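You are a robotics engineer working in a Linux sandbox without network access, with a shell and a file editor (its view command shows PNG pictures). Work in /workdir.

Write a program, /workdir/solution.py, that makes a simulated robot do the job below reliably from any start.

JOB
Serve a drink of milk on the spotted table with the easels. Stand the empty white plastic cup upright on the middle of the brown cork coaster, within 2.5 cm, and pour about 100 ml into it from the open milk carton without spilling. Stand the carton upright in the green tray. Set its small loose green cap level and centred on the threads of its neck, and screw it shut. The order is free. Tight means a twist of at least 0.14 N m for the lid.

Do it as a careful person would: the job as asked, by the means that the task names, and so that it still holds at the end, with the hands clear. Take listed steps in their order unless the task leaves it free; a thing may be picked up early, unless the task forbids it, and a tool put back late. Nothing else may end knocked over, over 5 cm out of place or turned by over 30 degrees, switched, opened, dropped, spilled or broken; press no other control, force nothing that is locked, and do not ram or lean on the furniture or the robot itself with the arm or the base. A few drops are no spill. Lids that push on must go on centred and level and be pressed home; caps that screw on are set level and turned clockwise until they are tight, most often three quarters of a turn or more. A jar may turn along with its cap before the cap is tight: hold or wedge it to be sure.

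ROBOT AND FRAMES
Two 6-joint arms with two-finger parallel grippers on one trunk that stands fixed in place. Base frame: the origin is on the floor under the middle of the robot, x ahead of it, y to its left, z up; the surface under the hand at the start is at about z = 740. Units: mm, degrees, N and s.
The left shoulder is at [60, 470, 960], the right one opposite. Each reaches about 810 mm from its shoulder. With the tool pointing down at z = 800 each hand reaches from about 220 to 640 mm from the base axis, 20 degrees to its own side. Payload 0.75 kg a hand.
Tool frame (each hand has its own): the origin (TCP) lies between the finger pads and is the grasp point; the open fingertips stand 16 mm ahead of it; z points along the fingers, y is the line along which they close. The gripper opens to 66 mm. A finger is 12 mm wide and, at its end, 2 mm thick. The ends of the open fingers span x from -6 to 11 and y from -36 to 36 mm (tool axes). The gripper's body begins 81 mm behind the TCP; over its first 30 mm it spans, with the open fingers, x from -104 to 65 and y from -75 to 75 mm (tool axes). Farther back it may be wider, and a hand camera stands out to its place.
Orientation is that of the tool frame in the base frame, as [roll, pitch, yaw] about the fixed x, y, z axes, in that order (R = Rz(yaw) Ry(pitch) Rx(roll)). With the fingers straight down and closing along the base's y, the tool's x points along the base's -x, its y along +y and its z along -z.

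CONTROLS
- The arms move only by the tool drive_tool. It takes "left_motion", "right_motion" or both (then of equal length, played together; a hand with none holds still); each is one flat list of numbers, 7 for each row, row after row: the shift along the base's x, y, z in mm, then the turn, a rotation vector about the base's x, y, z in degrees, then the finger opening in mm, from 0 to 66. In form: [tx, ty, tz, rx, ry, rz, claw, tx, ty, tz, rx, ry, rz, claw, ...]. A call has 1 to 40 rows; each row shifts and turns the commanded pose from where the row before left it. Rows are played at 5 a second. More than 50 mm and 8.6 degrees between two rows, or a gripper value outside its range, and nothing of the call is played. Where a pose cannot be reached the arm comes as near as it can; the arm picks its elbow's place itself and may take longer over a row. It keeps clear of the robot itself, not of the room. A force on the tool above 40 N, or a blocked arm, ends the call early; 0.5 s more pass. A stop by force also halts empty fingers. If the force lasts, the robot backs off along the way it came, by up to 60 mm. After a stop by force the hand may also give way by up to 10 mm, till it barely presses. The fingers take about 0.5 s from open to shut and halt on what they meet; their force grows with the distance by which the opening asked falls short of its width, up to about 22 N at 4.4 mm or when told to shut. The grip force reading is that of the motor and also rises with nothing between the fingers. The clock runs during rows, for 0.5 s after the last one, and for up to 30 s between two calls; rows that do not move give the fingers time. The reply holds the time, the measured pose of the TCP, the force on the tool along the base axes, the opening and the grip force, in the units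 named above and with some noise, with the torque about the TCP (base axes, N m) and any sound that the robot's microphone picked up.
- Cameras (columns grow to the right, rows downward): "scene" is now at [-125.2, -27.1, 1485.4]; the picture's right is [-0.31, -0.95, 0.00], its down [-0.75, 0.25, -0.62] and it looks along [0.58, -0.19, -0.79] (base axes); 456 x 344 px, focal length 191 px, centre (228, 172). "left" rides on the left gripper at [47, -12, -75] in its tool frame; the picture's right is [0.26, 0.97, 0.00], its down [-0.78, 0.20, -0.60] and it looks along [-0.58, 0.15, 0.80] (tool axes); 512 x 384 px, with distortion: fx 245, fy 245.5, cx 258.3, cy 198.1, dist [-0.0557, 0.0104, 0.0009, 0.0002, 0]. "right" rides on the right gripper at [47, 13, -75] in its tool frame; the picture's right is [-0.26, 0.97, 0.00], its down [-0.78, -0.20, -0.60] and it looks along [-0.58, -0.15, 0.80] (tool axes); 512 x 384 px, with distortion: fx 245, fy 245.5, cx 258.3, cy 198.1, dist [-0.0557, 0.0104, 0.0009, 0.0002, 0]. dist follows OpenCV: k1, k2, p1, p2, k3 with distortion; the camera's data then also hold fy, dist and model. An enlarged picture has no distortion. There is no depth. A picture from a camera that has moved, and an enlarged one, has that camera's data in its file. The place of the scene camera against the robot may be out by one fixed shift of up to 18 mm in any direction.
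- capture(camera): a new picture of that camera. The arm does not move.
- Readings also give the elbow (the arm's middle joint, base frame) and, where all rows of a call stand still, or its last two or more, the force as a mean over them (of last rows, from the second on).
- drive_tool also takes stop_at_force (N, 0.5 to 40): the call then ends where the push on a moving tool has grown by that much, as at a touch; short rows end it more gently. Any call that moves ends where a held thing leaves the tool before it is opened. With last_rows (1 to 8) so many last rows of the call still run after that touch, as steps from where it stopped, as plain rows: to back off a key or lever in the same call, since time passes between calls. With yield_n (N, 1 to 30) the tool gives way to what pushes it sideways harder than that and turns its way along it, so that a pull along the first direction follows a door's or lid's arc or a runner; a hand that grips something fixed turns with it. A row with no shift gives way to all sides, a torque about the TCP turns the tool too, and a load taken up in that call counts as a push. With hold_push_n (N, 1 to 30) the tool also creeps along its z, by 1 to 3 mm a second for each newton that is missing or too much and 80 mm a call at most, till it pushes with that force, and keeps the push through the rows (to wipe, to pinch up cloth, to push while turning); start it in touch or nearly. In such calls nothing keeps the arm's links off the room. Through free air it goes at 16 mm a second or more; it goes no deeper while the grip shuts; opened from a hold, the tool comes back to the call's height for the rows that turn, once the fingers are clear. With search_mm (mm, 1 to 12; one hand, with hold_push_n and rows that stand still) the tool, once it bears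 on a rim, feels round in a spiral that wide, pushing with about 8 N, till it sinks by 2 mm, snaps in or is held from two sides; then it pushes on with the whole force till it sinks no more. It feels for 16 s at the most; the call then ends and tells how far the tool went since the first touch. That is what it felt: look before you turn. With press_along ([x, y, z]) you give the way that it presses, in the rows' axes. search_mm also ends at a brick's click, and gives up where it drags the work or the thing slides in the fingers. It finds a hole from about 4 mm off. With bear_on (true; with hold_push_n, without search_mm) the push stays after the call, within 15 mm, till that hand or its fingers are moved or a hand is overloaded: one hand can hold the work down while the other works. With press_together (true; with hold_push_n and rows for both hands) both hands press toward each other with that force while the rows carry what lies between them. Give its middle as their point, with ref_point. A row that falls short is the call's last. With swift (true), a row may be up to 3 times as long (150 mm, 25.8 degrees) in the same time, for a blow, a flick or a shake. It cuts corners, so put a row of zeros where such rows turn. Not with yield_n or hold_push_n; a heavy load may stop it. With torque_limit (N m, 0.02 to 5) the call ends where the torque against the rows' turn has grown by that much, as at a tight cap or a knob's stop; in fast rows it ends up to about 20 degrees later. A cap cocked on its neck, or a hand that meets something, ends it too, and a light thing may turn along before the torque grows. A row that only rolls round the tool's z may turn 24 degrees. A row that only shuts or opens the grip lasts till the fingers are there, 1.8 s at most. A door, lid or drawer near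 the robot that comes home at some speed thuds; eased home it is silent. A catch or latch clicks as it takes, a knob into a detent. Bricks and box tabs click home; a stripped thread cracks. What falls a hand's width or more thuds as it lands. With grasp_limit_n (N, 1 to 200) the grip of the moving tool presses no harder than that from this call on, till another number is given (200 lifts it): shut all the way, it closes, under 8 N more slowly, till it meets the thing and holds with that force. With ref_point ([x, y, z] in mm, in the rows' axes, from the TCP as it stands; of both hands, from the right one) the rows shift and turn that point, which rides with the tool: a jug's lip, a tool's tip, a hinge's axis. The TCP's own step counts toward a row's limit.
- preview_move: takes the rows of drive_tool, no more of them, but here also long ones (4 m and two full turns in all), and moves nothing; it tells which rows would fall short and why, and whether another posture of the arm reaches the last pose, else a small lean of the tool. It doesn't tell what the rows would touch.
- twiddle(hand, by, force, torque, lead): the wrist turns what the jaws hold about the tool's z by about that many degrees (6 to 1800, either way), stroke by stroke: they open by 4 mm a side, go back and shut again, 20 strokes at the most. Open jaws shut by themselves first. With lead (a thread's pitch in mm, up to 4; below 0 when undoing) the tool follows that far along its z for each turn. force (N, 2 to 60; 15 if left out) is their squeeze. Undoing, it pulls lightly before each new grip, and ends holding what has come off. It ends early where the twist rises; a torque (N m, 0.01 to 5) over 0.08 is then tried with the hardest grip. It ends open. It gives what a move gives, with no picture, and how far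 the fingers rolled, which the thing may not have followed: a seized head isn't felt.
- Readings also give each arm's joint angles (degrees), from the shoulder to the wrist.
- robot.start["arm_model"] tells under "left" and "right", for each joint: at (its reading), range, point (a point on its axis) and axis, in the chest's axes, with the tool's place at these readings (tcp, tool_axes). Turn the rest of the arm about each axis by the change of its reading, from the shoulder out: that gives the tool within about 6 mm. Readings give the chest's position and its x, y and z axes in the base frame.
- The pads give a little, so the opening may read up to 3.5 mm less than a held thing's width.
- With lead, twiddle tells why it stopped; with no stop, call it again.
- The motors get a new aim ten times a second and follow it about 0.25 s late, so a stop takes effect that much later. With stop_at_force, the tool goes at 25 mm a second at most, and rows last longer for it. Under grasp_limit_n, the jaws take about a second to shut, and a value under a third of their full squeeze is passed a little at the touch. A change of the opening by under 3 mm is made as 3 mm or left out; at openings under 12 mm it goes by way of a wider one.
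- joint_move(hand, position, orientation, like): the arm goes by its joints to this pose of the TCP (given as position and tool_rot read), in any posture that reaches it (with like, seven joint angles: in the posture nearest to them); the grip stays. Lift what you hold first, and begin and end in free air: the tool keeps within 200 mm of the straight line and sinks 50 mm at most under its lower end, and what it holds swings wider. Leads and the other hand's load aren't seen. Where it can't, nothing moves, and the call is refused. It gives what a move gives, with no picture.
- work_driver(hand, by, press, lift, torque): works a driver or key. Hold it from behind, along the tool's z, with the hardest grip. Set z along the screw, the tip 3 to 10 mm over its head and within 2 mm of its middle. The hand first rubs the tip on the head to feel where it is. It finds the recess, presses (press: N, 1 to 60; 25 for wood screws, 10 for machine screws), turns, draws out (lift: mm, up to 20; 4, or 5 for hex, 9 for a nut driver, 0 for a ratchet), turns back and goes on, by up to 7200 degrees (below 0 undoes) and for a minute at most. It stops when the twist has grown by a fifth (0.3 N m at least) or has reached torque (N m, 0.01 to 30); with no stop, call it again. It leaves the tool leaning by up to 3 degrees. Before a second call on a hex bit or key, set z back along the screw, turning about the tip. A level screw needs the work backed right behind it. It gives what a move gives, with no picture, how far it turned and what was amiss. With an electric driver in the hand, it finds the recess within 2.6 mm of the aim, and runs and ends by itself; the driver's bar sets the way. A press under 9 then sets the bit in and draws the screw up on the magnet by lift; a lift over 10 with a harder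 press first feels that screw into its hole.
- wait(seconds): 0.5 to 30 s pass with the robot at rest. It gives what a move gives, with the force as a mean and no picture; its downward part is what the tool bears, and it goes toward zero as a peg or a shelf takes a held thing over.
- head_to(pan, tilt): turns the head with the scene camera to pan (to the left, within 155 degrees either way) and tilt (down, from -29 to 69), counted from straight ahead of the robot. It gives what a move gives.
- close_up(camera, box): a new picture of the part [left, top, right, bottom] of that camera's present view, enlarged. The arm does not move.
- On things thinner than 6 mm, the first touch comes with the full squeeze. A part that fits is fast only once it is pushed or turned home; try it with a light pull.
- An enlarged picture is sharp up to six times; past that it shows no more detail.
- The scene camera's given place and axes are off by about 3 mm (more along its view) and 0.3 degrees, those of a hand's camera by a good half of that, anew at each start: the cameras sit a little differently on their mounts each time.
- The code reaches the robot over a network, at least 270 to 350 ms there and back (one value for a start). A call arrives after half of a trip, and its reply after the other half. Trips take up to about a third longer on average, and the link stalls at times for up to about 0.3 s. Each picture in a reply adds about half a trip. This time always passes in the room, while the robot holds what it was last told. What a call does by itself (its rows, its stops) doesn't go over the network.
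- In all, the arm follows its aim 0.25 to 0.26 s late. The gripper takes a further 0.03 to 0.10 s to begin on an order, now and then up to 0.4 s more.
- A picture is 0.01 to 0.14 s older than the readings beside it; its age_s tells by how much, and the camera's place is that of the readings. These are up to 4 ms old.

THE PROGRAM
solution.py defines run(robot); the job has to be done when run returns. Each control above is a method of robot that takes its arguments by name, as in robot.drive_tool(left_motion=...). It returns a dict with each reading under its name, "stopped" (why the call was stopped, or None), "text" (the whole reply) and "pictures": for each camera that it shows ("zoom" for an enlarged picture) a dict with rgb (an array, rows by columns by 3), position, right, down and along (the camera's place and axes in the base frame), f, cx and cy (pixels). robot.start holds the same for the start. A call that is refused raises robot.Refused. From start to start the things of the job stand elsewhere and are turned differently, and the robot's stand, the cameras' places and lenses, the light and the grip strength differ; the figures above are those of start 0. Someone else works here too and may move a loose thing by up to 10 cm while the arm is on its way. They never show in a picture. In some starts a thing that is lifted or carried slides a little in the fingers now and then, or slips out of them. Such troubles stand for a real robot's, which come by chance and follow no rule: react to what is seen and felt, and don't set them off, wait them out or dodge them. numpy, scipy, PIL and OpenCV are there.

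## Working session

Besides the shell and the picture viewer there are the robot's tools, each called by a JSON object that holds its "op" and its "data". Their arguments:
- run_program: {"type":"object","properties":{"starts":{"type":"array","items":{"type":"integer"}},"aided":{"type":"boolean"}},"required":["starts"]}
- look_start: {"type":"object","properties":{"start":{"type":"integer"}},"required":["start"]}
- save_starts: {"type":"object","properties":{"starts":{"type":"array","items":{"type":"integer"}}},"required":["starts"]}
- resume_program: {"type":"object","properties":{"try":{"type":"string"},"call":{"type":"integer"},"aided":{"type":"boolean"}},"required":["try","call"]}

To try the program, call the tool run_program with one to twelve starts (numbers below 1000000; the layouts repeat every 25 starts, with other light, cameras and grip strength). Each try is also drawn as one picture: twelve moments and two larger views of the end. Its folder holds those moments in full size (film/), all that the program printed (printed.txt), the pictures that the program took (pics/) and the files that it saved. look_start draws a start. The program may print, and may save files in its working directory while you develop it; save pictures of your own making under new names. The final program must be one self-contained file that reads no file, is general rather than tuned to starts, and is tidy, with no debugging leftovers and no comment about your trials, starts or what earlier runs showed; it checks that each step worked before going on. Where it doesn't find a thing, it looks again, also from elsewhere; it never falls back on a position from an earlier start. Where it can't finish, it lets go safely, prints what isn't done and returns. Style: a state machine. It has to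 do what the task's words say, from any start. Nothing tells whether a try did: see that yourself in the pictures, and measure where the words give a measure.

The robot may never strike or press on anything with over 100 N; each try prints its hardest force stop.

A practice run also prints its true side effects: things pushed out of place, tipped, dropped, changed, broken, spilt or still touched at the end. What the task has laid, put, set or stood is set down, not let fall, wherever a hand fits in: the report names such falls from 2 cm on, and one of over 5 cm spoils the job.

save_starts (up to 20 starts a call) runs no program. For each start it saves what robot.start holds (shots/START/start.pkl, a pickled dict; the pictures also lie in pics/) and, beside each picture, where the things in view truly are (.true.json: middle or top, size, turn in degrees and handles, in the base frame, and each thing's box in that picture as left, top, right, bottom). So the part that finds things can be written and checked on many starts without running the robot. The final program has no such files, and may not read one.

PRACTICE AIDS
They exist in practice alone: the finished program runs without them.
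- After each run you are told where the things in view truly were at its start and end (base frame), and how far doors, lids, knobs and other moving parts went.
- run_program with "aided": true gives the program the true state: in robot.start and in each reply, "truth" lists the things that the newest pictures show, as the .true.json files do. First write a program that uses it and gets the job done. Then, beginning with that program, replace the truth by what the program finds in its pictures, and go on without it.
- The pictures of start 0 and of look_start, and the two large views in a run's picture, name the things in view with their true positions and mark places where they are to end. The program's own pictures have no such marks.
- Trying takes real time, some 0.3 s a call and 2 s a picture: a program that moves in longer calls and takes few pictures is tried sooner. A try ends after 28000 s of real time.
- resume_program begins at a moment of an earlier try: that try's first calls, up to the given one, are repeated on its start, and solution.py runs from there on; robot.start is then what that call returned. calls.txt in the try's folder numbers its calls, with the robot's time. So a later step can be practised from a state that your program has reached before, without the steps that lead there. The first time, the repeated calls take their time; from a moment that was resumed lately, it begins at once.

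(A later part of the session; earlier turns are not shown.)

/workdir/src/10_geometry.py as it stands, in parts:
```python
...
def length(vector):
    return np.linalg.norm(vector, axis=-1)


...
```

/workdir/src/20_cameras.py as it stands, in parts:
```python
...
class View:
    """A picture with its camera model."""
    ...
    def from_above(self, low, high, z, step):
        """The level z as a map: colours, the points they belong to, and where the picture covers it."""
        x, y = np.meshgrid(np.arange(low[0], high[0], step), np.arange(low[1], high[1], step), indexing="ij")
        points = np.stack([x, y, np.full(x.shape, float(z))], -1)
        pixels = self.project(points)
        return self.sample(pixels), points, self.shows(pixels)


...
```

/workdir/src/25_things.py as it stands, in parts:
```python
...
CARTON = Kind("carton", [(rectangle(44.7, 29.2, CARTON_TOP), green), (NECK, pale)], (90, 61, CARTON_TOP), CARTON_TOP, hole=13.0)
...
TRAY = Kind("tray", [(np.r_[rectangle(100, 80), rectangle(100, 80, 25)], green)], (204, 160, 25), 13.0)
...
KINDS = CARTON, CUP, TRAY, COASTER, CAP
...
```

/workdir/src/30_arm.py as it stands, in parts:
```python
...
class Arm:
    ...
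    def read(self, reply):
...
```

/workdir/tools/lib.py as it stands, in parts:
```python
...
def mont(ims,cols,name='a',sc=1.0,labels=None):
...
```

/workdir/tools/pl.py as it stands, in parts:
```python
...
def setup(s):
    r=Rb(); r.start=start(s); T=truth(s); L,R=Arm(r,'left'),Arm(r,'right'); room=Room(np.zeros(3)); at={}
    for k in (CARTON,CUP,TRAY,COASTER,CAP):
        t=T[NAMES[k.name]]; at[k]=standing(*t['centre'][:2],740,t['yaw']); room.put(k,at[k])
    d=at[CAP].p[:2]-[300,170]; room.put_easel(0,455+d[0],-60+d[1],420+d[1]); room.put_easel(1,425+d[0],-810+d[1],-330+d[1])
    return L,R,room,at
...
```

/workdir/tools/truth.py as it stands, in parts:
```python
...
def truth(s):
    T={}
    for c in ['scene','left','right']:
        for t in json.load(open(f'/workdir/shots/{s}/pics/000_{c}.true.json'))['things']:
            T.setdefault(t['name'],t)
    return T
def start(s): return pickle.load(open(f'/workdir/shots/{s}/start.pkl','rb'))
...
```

```bash
cd /workdir && cat exp/dev.py tools/b.sh tools/r.sh tools/ed.py tools/s.py tools/cp.py tools/pl.py tools/lib.py
```

```text
import pickle as _pickle, time as _time, traceback as _tb, io as _io, base64 as _b64, zlib as _z, sys as _sys
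np.set_printoptions(precision=1,suppress=True,linewidth=220)
NAMES=dict(carton='long life milk carton',cup='plastic cup',coaster='cork coaster back',tray='finished work tray',cap='lid')
_dbg=None; _R=None; RESUME=None
def D(*a):
    if _dbg: print(f'[{_R.n} {_R.last["t"]:.0f}]',*a,file=_dbg,flush=True)
class Logged:
    def __init__(s,robot):
        s._r=robot; s.start=robot.start; s.Refused=robot.Refused; s.log=[('start',robot.start)]; s.last=robot.start; s.n=0; s.tag=''; s.truth={}
        s._truth(robot.start)
    def _truth(s,r):
        for t in r.get('truth',[]):
            o=s.truth.get(t['name']); s.truth[t['name']]=t
            if o and t.get('centre') and t['name'] in NAMES.values() and length(np.array(o['centre'])-t['centre'])>4:
                held=[NAMES[a.load.grasp.kind.name] for a in s.job.arms if a.load] if hasattr(s,'job') else []
                if t['name'] not in held: D('   TRUTH MOVED',t['name'],o['centre'],'->',t['centre'],t['yaw'],t.get('tilt'))
    def __getattr__(s,name):
        if name=='job': raise AttributeError
        def call(**k):
            r=getattr(s._r,name)(**k); s.n+=1; s._truth(r)
            if 'left_position' in r: s.last=r
            s.log.append((name,s.tag,k,r,None if 'left_position' in r else {a:b for a,b in s.last.items() if a!='pictures'}))
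            if r.get('stopped'): D('   STOP',r['stopped'])
            for key in r:
                if 'sound' in key or 'heard' in key: D('   SOUND',key,r[key])
            return r
        return call
    def save(s): _pickle.dump(s.log,open('log.pkl','wb'))
def _globals():
    G={id(v):k for k,v in globals().items() if isinstance(v,(type,Shape))}
    for k in ('TOP_GRASPS','SIDE_GRASPS','RIM_GRASPS','CAP_GRASPS'):
        for i,g in enumerate(globals()[k]): G[id(g)]=f'{k}[{i}]'
    return G
def checkpoint(robot,name,obj):
    G=_globals()
    class P(_pickle.Pickler):
        def persistent_id(s,o): return 'ROBOT' if o is robot else G.get(id(o))
    P(open(f'cp_{robot.n}_{name}.pkl','wb')).dump((robot.n,name,obj))
def restore(robot):
    class U(_pickle.Unpickler):
        def persistent_load(s,k): return robot if k=='ROBOT' else eval(k)
    robot.n,name,obj=U(_io.BytesIO(_z.decompress(_b64.b64decode(RESUME)))).load(); return name,obj
def tr(kind):
    t=_R.truth.get(NAMES[kind.name]); return t and (t['centre'],t['yaw'],t.get('tilt'))
def _patch():
    import functools
    def wrap_(cls,name,after=None,before=None):
        f=getattr(cls,name)
        @functools.wraps(f)
        def g(*a,**k):
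            b=before and before(*a,**k); r=f(*a,**k)
            if after: after(r,b,*a,**k)
            return r
        setattr(cls,name,g)
    G=_globals()
    def st(name):
        def before(job):
            _R.tag=name; D('==',name,'cpu',round(_time.process_time()))
            if name not in('begin','choose'): checkpoint(_R,name,job)
        wrap_(Job,name,None,before)
    for n in 'begin survey recover take_carton_by_top set_carton take_cup set_cup take_carton pour stand_carton take_cap seat_cap screw_cap let_go wind_up'.split(): st(n)
    def fit(r,b,sh,pose,views,*a,**k):
        c=_sys._getframe(2).f_code.co_name
        if c in('search','__init__'): return
        if c=='refit': c=_sys._getframe(3).f_code.co_name
        _R.log.append(('cmd','fit',G.get(id(sh)),(_R.n,c,pose.p,pose.R,r[0].p,r[0].R,[(v.pose.p,v.pose.R) for v in views],r[1],k.get('hiders',()))))
        kind=sh if isinstance(sh,Kind) else CARTON
        D('  fit',G.get(id(sh)),c,f'sh {r[1]:.2f} d',pose.gap(r[0]),'mid',r[0].apply([0,0,(NECK_TOP if kind is CARTON else 2*kind.half[2])/2]),round(r[0].yaw),round(r[0].tilt),'true',tr(kind))
    wrap_(Shape,'fit',fit)
    wrap_(Kind,'search',lambda r,b,k,*a,**kw:D('  search',k.name,r and (r[0].p,round(r[1],2))))
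    wrap_(Arm,'sight',lambda r,b,arm,*a:D('  sight',arm.side,r,b.gap(arm.pose)),lambda arm,*a:arm.pose)
    wrap_(Arm,'go',lambda r,b,arm,*p,**k:D('  go',arm.side[0],p[-1].p,'gap',arm.pose.gap(p[-1]),'calls',_R.n-b,'open',arm.opening,'F',np.array(_R.last[arm.side+'_ft_force'])),lambda *a,**k:_R.n)
    wrap_(Arm,'grip',lambda r,b,arm,*a:D('  grip',arm.side[0],a,arm.opening,_R.last[arm.side+'_grip_force'],'moved',b.gap(arm.pose)[:3]),lambda arm,*a:arm.pose)
    wrap_(Arm,'roll',lambda r,b,arm,a,**k:D('  roll',round(a),'q5',round(arm.read_q[5]),'twist',round(arm.twist,2),'open',arm.opening,arm.pose.p,tr(CAP),tr(CARTON)))
    wrap_(Arm,'relax',lambda r,b,arm:D('  relax',b.gap(arm.pose)),lambda arm:arm.pose)
    wrap_(Arm,'jump',lambda r,b,arm,q:D('  jump',arm.side[0],b,'->',q),lambda arm,q:arm.q)
    wrap_(Hands,'take',None,lambda j,p:D('  pick',p.arm.side,G.get(id(p.grasp)),'yaw',round(p.pose.yaw),'merit',round(p.merit),p.at))
    wrap_(Hands,'carry',None,lambda j,arm,c:D('  carry merit',round(c.merit),[p.p for p in c.poses]))
    wrap_(Hands,'set_down',lambda r,b,j,arm,g:D('  set',arm.carried.p-g.p,tr(arm.load.grasp.kind)))
    wrap_(Job,'fill',lambda r,b,j,p:print(f'pour h{p.heading} s{p.side} m{p.merit:.0f} milk {j.milk:.0f}'),lambda j,p:D('  pour',p))
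    def tilt(r,b,j,p,t,**k):
        c=j.right.carried; _R.log.append(('cmd','pour',_R.last['t'],(c.p,c.R,j.at[CUP].p,r))); D('  TILT',round(t,1),round(c.tilt,1),'ml',round(r,1))
    wrap_(Job,'tilt_to',tilt)
    wrap_(Job,'measure_cap',lambda r,b,j:D('  MISS',r,'hold',j.left.load.hold.inverse().p))
    wrap_(Room,'put_easel',lambda r,b,room,*a:(D('  easel',np.array(a)),_R.log.append(('cmd','scene',None,(_R.job.scene.pose.p,_R.job.scene.pose.R)))))
    def tinit(self,*a): Exception.__init__(self,*a); D('!! TROUBLE',*a)
    Trouble.__init__=tinit
def main(robot):
    if RESUME:
        name,job=restore(robot); robot.job=job; job.begin,b=getattr(job,name),job.begin; job.work()
    else: robot.job=Job(robot); robot.job.work()
def run(robot):
    global _dbg,_R
    _R=robot=Logged(robot); _dbg=open('debug.txt','w'); _patch()
    try: main(robot)
    finally: robot.save(); print('calls',robot.n,'t',robot.last['t'],'cpu',round(_time.process_time()))
#!/bin/bash
cd /workdir; cat src/[0-8]*.py exp/dev.py "$@" > solution.py
python -c "
import runpy; d=runpy.run_path('solution.py'); assert 'run' in d and 'main' in d; print('built')"
python -m pyflakes solution.py 2>/dev/null | grep undefined
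#!/bin/bash
# r.sh checkpoint.pkl files... : build with embedded checkpoint
cp=$1; shift; /workdir/tools/b.sh "$@"
python -c "
import zlib,base64; print('RESUME=',base64.b64encode(zlib.compress(open('$cp','rb').read())))" >> /workdir/solution.py
def sub(p,a,b,n=1):
    p='/workdir/'+p; s=open(p).read(); assert a in s,(p,a); assert n==0 or s.count(a)==n,(p,a,s.count(a)); open(p,'w').write(s.replace(a,b))
G,C,T,A,RM,M,P,S,J,DV=['src/10_geometry.py','src/20_cameras.py','src/25_things.py','src/30_arm.py','src/40_room.py','src/45_milk.py','src/50_plan.py','src/60_skills.py','src/70_job.py','exp/dev.py']
import sys,glob,re
for d in sorted(glob.glob(f'/workdir/runs/{sys.argv[1]}*')):
    try: L=open(d+'/debug.txt').read().replace('np.float64','').splitlines()
    except FileNotFoundError: print(d,'no debug'); continue
    print('##',d.split('/')[-1],' '.join(re.sub(r'_GRASPS','',m.group(1)[0]+m.group(2)) for l in L for m in [re.search(r'pick (\w+) (\S+)',l)] if m))
    sh={}
    for l in L:
        m=re.search(r'fit (\w+) (\w+) sh ([\d.]+)',l)
        if m: sh.setdefault(m.group(1)[:8]+':'+m.group(2)[:4],[]).append(float(m.group(3)))
        if any(k in l for k in('TROUBLE','TRUTH MOVED','SOUND')): print('  ',l[:150])
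    if len(sys.argv)>2: print('   min:',' '.join(f'{k}={min(v):.2f}' for k,v in sh.items()))
    T=[(float(m.group(1)),float(m.group(2))) for l in L for m in [re.search(r'TILT \S+ (\S+) ml (\S+)',l)] if m]
    print('   pour',' '.join(f'{t:.0f}:{v:.0f}' for t,v in T if v>0))
    R=[(int(m.group(1)),m.group(2)) for l in L for m in [re.search(r'roll (\S+) q5 \S+ twist (\S+)',l)] if m]
    M=[m.group(1) for l in L for m in [re.search(r'MISS (\[.*?\] hold \[.*?\])',l)] if m]
    print('   cap',M[-1:] ,len(M),'turned',sum(a for a,_ in R if a>0),' '.join(t for a,t in R[-5:]))
exec(open('/workdir/tools/lib.py').read())
def cpload(path):
    class U(pickle.Unpickler):
        def persistent_load(s,k): return None if k=='ROBOT' else eval(k)
        def find_class(s,m,n): return globals()[n] if n in globals() and not m.startswith(('numpy','scipy')) else super().find_class(m,n)
    return U(open(path,'rb')).load()[2]
exec(open('/workdir/tools/lib.py').read())
sys.path.insert(0,'/workdir/tools'); from truth import truth,start
NAMES=dict(carton='long life milk carton',cup='plastic cup',coaster='cork coaster back',tray='finished work tray',cap='lid')
class Rb: pass
L0=load('015'); SC=View([p for p in pics(L0) if p[2]=='scene'][1][3])
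def setup(s):
    r=Rb(); r.start=start(s); T=truth(s); L,R=Arm(r,'left'),Arm(r,'right'); room=Room(np.zeros(3)); at={}
    for k in (CARTON,CUP,TRAY,COASTER,CAP):
        t=T[NAMES[k.name]]; at[k]=standing(*t['centre'][:2],740,t['yaw']); room.put(k,at[k])
    d=at[CAP].p[:2]-[300,170]; room.put_easel(0,455+d[0],-60+d[1],420+d[1]); room.put_easel(1,425+d[0],-810+d[1],-330+d[1])
    return L,R,room,at
def ds(p): return f'{p.arm.side[0]} g{[G.index(p.grasp) for G in (TOP_GRASPS,SIDE_GRASPS,RIM_GRASPS,CAP_GRASPS) if p.grasp in G][0]} y{p.pose.yaw:.0f} m{p.merit:.0f}'
if __name__=='__main__':
  for s in map(int,sys.argv[1:]) if len(sys.argv)>1 else range(25):
    L,R,room,at=setup(s); t0=time.time(); cup=at[COASTER].at_height(744); after=room.changed(CUP,cup)
    mv=plan_staging(room,[R,L],at,cup,SC); t1=time.time(); txt=''
    for i in range(2):
        if not mv: break
        at[CARTON]=mv[2]; room=room.changed(CARTON,mv[2]); sv=plan_serving(room.changed(CUP,cup),R,[mv[2]],cup,SC)
        txt+=f' stage {mv[0]:.0f} {ds(mv[1])} -> {(mv[2].p-at[TRAY].p)[:2].round()} serve {sv and (round(sv[0]),ds(sv[1]))}'
        if sv and sv[0]>FAIR: break
        mv=plan_staging(room,[R,L],at,cup,SC)
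    m=plan_move(room,plan_picks(room,[R,L],at[CUP],RIM_GRASPS),lambda p:[standing(*cup.p,p.yaw+a) for a in (0,-40,40)])
    print(s,txt,'cup',m and (round(m[0]),ds(m[1])),round(t1-t0),round(time.time()-t1),flush=True)
import glob,pickle,sys,time,json
for _f in sorted(glob.glob('/workdir/src/[0-8]*.py')): exec(compile(open(_f).read(),_f,'exec'))
np.set_printoptions(precision=2,suppress=True,linewidth=200)
def rundir(run): return sorted(glob.glob(f'/workdir/runs/{run}*'))[0]
def load(run): return pickle.load(open(rundir(run)+'/log.pkl','rb'))
def pics(L):
    out=[]
    for i,e in enumerate(L):
        if e[0]=='start':
            for c,p in e[1]['pictures'].items(): out.append((i,'start',c,p,e[1]))
        elif e[0]!='cmd':
            for c,p in e[3].get('pictures',{}).items(): out.append((i,e[1],c if c!='zoom' else 'zoom_'+e[2]['camera'],p,e[4] or e[3]))
    return out
def mont(ims,cols,name='a',sc=1.0,labels=None):
    ims=[cv2.resize(np.clip(i,0,255).astype('u1')[...,::-1] if i.ndim==3 else cv2.cvtColor(np.clip(i,0,255).astype('u1'),cv2.COLOR_GRAY2BGR),None,fx=sc,fy=sc,interpolation=cv2.INTER_AREA if sc<1 else cv2.INTER_CUBIC) for i in ims]
    h=max(i.shape[0] for i in ims);w=max(i.shape[1] for i in ims); rows=(len(ims)+cols-1)//cols
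    M=np.zeros((rows*h,cols*w,3),np.uint8)
    for k,i in enumerate(ims):
        i=i.copy()
        if labels: cv2.putText(i,str(labels[k]),(3,14),0,0.5,(0,0,255),1)
        M[k//cols*h:k//cols*h+i.shape[0],k%cols*w:k%cols*w+i.shape[1]]=i
    cv2.imwrite(f'/workdir/view/{name}.png',M)
```

```bash
cd /workdir && cat tools/truth.py && cat > /tmp/lay.py <<'EOF'
exec(open('/workdir/tools/pl.py').read().split("if __name__")[0])
for s in range(25):
    L,R,room,at=setup(s)
    T=truth(s)
    sh=np.array([60,-470]); shl=np.array([60,470])
    print(s,*[f"{k.name} {at[k].p[0]:.0f},{at[k].p[1]:.0f},{at[k].yaw:.0f}" for k in KINDS],'| R->carton %.0f tray %.0f  L->carton %.0f tray %.0f'%(length(at[CARTON].p[:2]-sh),length(at[TRAY].p[:2]-sh),length(at[CARTON].p[:2]-shl),length(at[TRAY].p[:2]-shl)))
print({k:(v.get('centre'),v.get('size')) for k,v in truth(0).items()})
EOF
python /tmp/lay.py
```

```text
import json,pickle,sys
def truth(s):
    T={}
    for c in ['scene','left','right']:
        for t in json.load(open(f'/workdir/shots/{s}/pics/000_{c}.true.json'))['things']:
            T.setdefault(t['name'],t)
    return T
def start(s): return pickle.load(open(f'/workdir/shots/{s}/start.pkl','rb'))
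if __name__=='__main__':
  for s in range(25):
    T=truth(s); d=start(s)
    print('--',s,'L',d['left_position'],'R',d['right_position'],'head',d['head pan, tilt'],'chest',d['chest position'])
    for n,t in T.items():
        if n in('finished tray',): continue
        print('   ',n,t.get('centre'),t.get('size'),t.get('yaw'),t.get('foot_top_z'))
0 carton 414,-154,52 cup 535,-242,17 tray 340,40,-90 coaster 247,-226,144 cap 300,170,-180 | R->carton 475 tray 582  L->carton 717 tray 513
1 carton 326,-18,-125 cup 508,-62,-14 tray 390,140,-90 coaster 399,-140,-123 cap 350,270,-180 | R->carton 524 tray 694  L->carton 556 tray 467
2 carton 323,-52,-14 cup 406,-167,-30 tray 340,90,-90 coaster 261,-182,92 cap 300,220,-180 | R->carton 494 tray 626  L->carton 585 tray 472
3 carton 296,-140,-45 cup 519,-115,115 tray 336,45,87 coaster 404,-236,168 cap 350,170,180 | R->carton 406 tray 584  L->carton 654 tray 507
4 carton 384,17,65 cup 526,-126,-43 tray 390,190,-90 coaster 415,-107,-88 cap 350,320,-180 | R->carton 585 tray 738  L->carton 557 tray 433
5 carton 324,-129,4 cup 478,-186,-51 tray 290,40,-90 coaster 253,-240,-71 cap 250,170,-180 | R->carton 431 tray 559  L->carton 655 tray 488
6 carton 272,-140,117 cup 469,-230,-109 tray 340,40,-90 coaster 360,-270,180 cap 300,170,180 | R->carton 392 tray 582  L->carton 646 tray 513
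7 carton 301,-107,36 cup 435,-205,101 tray 340,40,-90 coaster 316,-247,7 cap 300,170,-180 | R->carton 436 tray 582  L->carton 625 tray 513
8 carton 431,-77,-134 cup 598,-187,105 tray 440,90,-90 coaster 377,-200,-166 cap 400,220,180 | R->carton 540 tray 677  L->carton 661 tray 537
9 carton 355,-45,-123 cup 598,-145,-171 tray 440,140,-90 coaster 446,-158,1 cap 400,270,-180 | R->carton 517 tray 719  L->carton 594 tray 503
10 carton 323,-31,-81 cup 537,-93,-178 tray 340,140,-90 coaster 388,-150,1 cap 300,270,-180 | R->carton 512 tray 671  L->carton 566 tray 433
11 carton 303,-174,8 cup 542,-144,52 tray 390,40,-90 coaster 410,-270,180 cap 350,170,180 | R->carton 383 tray 607  L->carton 688 tray 542
12 carton 508,23,-98 cup 596,-101,-69 tray 440,190,-90 coaster 428,-88,-8 cap 400,320,180 | R->carton 666 tray 762  L->carton 633 tray 472
13 carton 487,-122,107 cup 573,-285,32 tray 340,40,-90 coaster 316,-196,25 cap 300,170,180 | R->carton 551 tray 582  L->carton 730 tray 513
14 carton 246,-93,107 cup 369,-89,136 tray 290,90,-90 coaster 310,-220,180 cap 250,220,180 | R->carton 420 tray 605  L->carton 593 tray 444
15 carton 574,-33,142 cup 620,-177,68 tray 508,149,88 coaster 515,-148,164 cap 450,270,-180 | R->carton 675 tray 764  L->carton 719 tray 551
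16 carton 439,49,23 cup 560,-124,96 tray 440,190,-90 coaster 409,-72,67 cap 400,320,-180 | R->carton 643 tray 762  L->carton 566 tray 472
17 carton 405,-24,11 cup 513,-115,-111 tray 340,140,-90 coaster 352,-135,42 cap 300,270,-180 | R->carton 564 tray 671  L->carton 603 tray 433
18 carton 435,-70,18 cup 518,-189,-75 tray 340,90,-90 coaster 297,-186,-34 cap 300,220,-180 | R->carton 548 tray 626  L->carton 657 tray 472
19 carton 342,-70,100 cup 569,-134,-41 tray 390,90,-90 coaster 395,-209,91 cap 350,220,-180 | R->carton 489 tray 650  L->carton 609 tray 503
20 carton 394,-112,140 cup 511,-161,-5 tray 340,40,-90 coaster 444,-270,-177 cap 300,170,-180 | R->carton 490 tray 582  L->carton 671 tray 513
21 carton 310,-151,9 cup 523,-204,112 tray 340,40,-90 coaster 299,-258,-88 cap 300,170,180 | R->carton 405 tray 582  L->carton 669 tray 513
22 carton 266,-157,117 cup 525,-258,-86 tray 340,40,-90 coaster 419,-217,-13 cap 300,170,180 | R->carton 375 tray 582  L->carton 660 tray 513
23 carton 515,-13,12 cup 548,-175,19 tray 390,140,-90 coaster 354,-143,96 cap 350,270,180 | R->carton 645 tray 694  L->carton 664 tray 467
24 carton 349,-96,-73 cup 469,-243,-14 tray 290,90,-90 coaster 320,-200,178 cap 250,220,180 | R->carton 473 tray 605  L->carton 636 tray 444
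{'plastic cup': ([535.0, -242.0, 782.0], [71.0, 68.0, 83.0]), 'cork coaster back': ([247.0, -226.0, 742.0], [90.0, 90.0, 4.0]), 'long life milk carton': ([414.0, -154.0, 842.0], [90.0, 61.0, 203.0]), 'finished tray': (None, [152.0, 192.0]), 'finished work tray': ([340.0, 40.0, 752.0], [160.0, 200.0, 25.0]), 'lid': ([300.0, 170.0, 745.0], [27.0, 27.0, 11.0]), 'near table easel board': ([573.0, 178.0, 909.0], None), 'flower painting': ([539.0, 228.0, 885.0], [180.0, 240.0, 17.0]), 'coloured pencil': ([278.0, -349.0, 744.0], [172.0, 7.0, 8.0]), 'pencil sketch': ([405.0, -225.0, 740.0], None), 'blank canvas': ([554.0, -582.0, 952.0], [300.0, 400.0, 17.0]), 'far table easel board': ([543.0, -572.0, 909.0], None)}
```

View /workdir/start0/pics/000_scene.png

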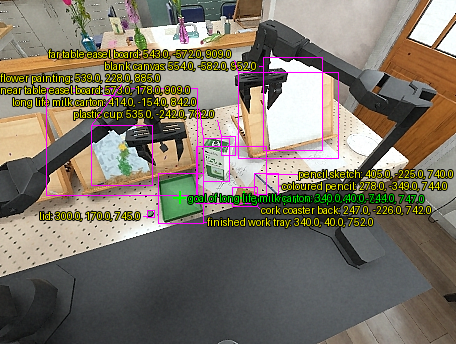

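```bash
cd /workdir && cat > /tmp/lay2.py <<'EOF'
exec(open('/workdir/tools/pl.py').read().split("if __name__")[0])
ims=[]
for s in range(25):
    T=truth(s); d=np.array(T['lid']['centre'][:2])-[300,170]
    print(s,d,{k:(list(np.array(T[k]['centre'][:2])-d),T[k].get('yaw')) for k in T if k in('coloured pencil','pencil sketch')}, [k for k in T if k not in truth(0)])
for s in (4,9,12,15,16,23):
    v=View(start(s)['pictures']['scene']); c,p,k=v.from_above((150,-450),(800,450),740,2.0); ims.append(c[::-1,::-1])
mont(ims,3,labels=(4,9,12,15,16,23))
EOF
python /tmp/lay2.py | sed 's/np.float64//g'
```

```text
0 [0. 0.] {'coloured pencil': ([(278.0), (-349.0)], -160.0), 'pencil sketch': ([(405.0), (-225.0)], None)} []
1 [ 50. 100.] {'coloured pencil': ([(278.0), (-349.0)], -160.0), 'pencil sketch': ([(405.0), (-225.0)], None)} []
2 [ 0. 50.] {'pencil sketch': ([(405.0), (-225.0)], None), 'coloured pencil': ([(278.0), (-349.0)], -160.0)} []
3 [50.  0.] {'coloured pencil': ([(278.0), (-349.0)], -160.0), 'pencil sketch': ([(405.0), (-225.0)], None)} []
4 [ 50. 150.] {'coloured pencil': ([(278.0), (-349.0)], -160.0), 'pencil sketch': ([(405.0), (-225.0)], None)} []
5 [-50.   0.] {'pencil sketch': ([(405.0), (-225.0)], None), 'coloured pencil': ([(278.0), (-349.0)], -160.0)} ['near table easel stay']
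6 [0. 0.] {'pencil sketch': ([(405.0), (-225.0)], None), 'coloured pencil': ([(278.0), (-349.0)], -160.0)} []
7 [0. 0.] {'pencil sketch': ([(405.0), (-225.0)], None), 'coloured pencil': ([(278.0), (-349.0)], -160.0)} []
8 [100.  50.] {'pencil sketch': ([(365.0), (-685.0)], None)} ['paint palette']
9 [100. 100.] {'coloured pencil': ([(278.0), (-349.0)], -160.0), 'pencil sketch': ([(405.0), (-225.0)], None)} []
10 [  0. 100.] {'pencil sketch': ([(405.0), (-225.0)], None), 'coloured pencil': ([(278.0), (-349.0)], -160.0)} []
11 [50.  0.] {'pencil sketch': ([(405.0), (-225.0)], None), 'coloured pencil': ([(278.0), (-349.0)], -160.0)} []
12 [100. 150.] {'pencil sketch': ([(365.0), (-685.0)], None)} ['paint palette']
13 [0. 0.] {'coloured pencil': ([(278.0), (-349.0)], -160.0), 'pencil sketch': ([(405.0), (-225.0)], None)} []
14 [-50.  50.] {'pencil sketch': ([(405.0), (-225.0)], None), 'coloured pencil': ([(278.0), (-349.0)], -160.0)} []
15 [150. 100.] {'pencil sketch': ([(365.0), (-685.0)], None)} ['paint palette']
16 [100. 150.] {'coloured pencil': ([(278.0), (-349.0)], -160.0), 'pencil sketch': ([(405.0), (-225.0)], None)} []
17 [  0. 100.] {'coloured pencil': ([(278.0), (-349.0)], -160.0), 'pencil sketch': ([(405.0), (-225.0)], None)} []
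18 [ 0. 50.] {'pencil sketch': ([(405.0), (-225.0)], None), 'coloured pencil': ([(278.0), (-349.0)], -160.0)} []
19 [50. 50.] {'coloured pencil': ([(278.0), (-349.0)], -160.0), 'pencil sketch': ([(405.0), (-225.0)], None)} []
20 [0. 0.] {'pencil sketch': ([(405.0), (-225.0)], None), 'coloured pencil': ([(278.0), (-349.0)], -160.0)} []
21 [0. 0.] {'coloured pencil': ([(278.0), (-349.0)], -160.0), 'pencil sketch': ([(405.0), (-225.0)], None)} []
22 [0. 0.] {'pencil sketch': ([(405.0), (-225.0)], None), 'coloured pencil': ([(278.0), (-349.0)], -160.0)} []
23 [ 50. 100.] {'coloured pencil': ([(278.0), (-349.0)], -160.0), 'pencil sketch': ([(405.0), (-225.0)], None)} []
24 [-50.  50.] {'pencil sketch': ([(405.0), (-225.0)], None), 'coloured pencil': ([(278.0), (-349.0)], -160.0)} []
```

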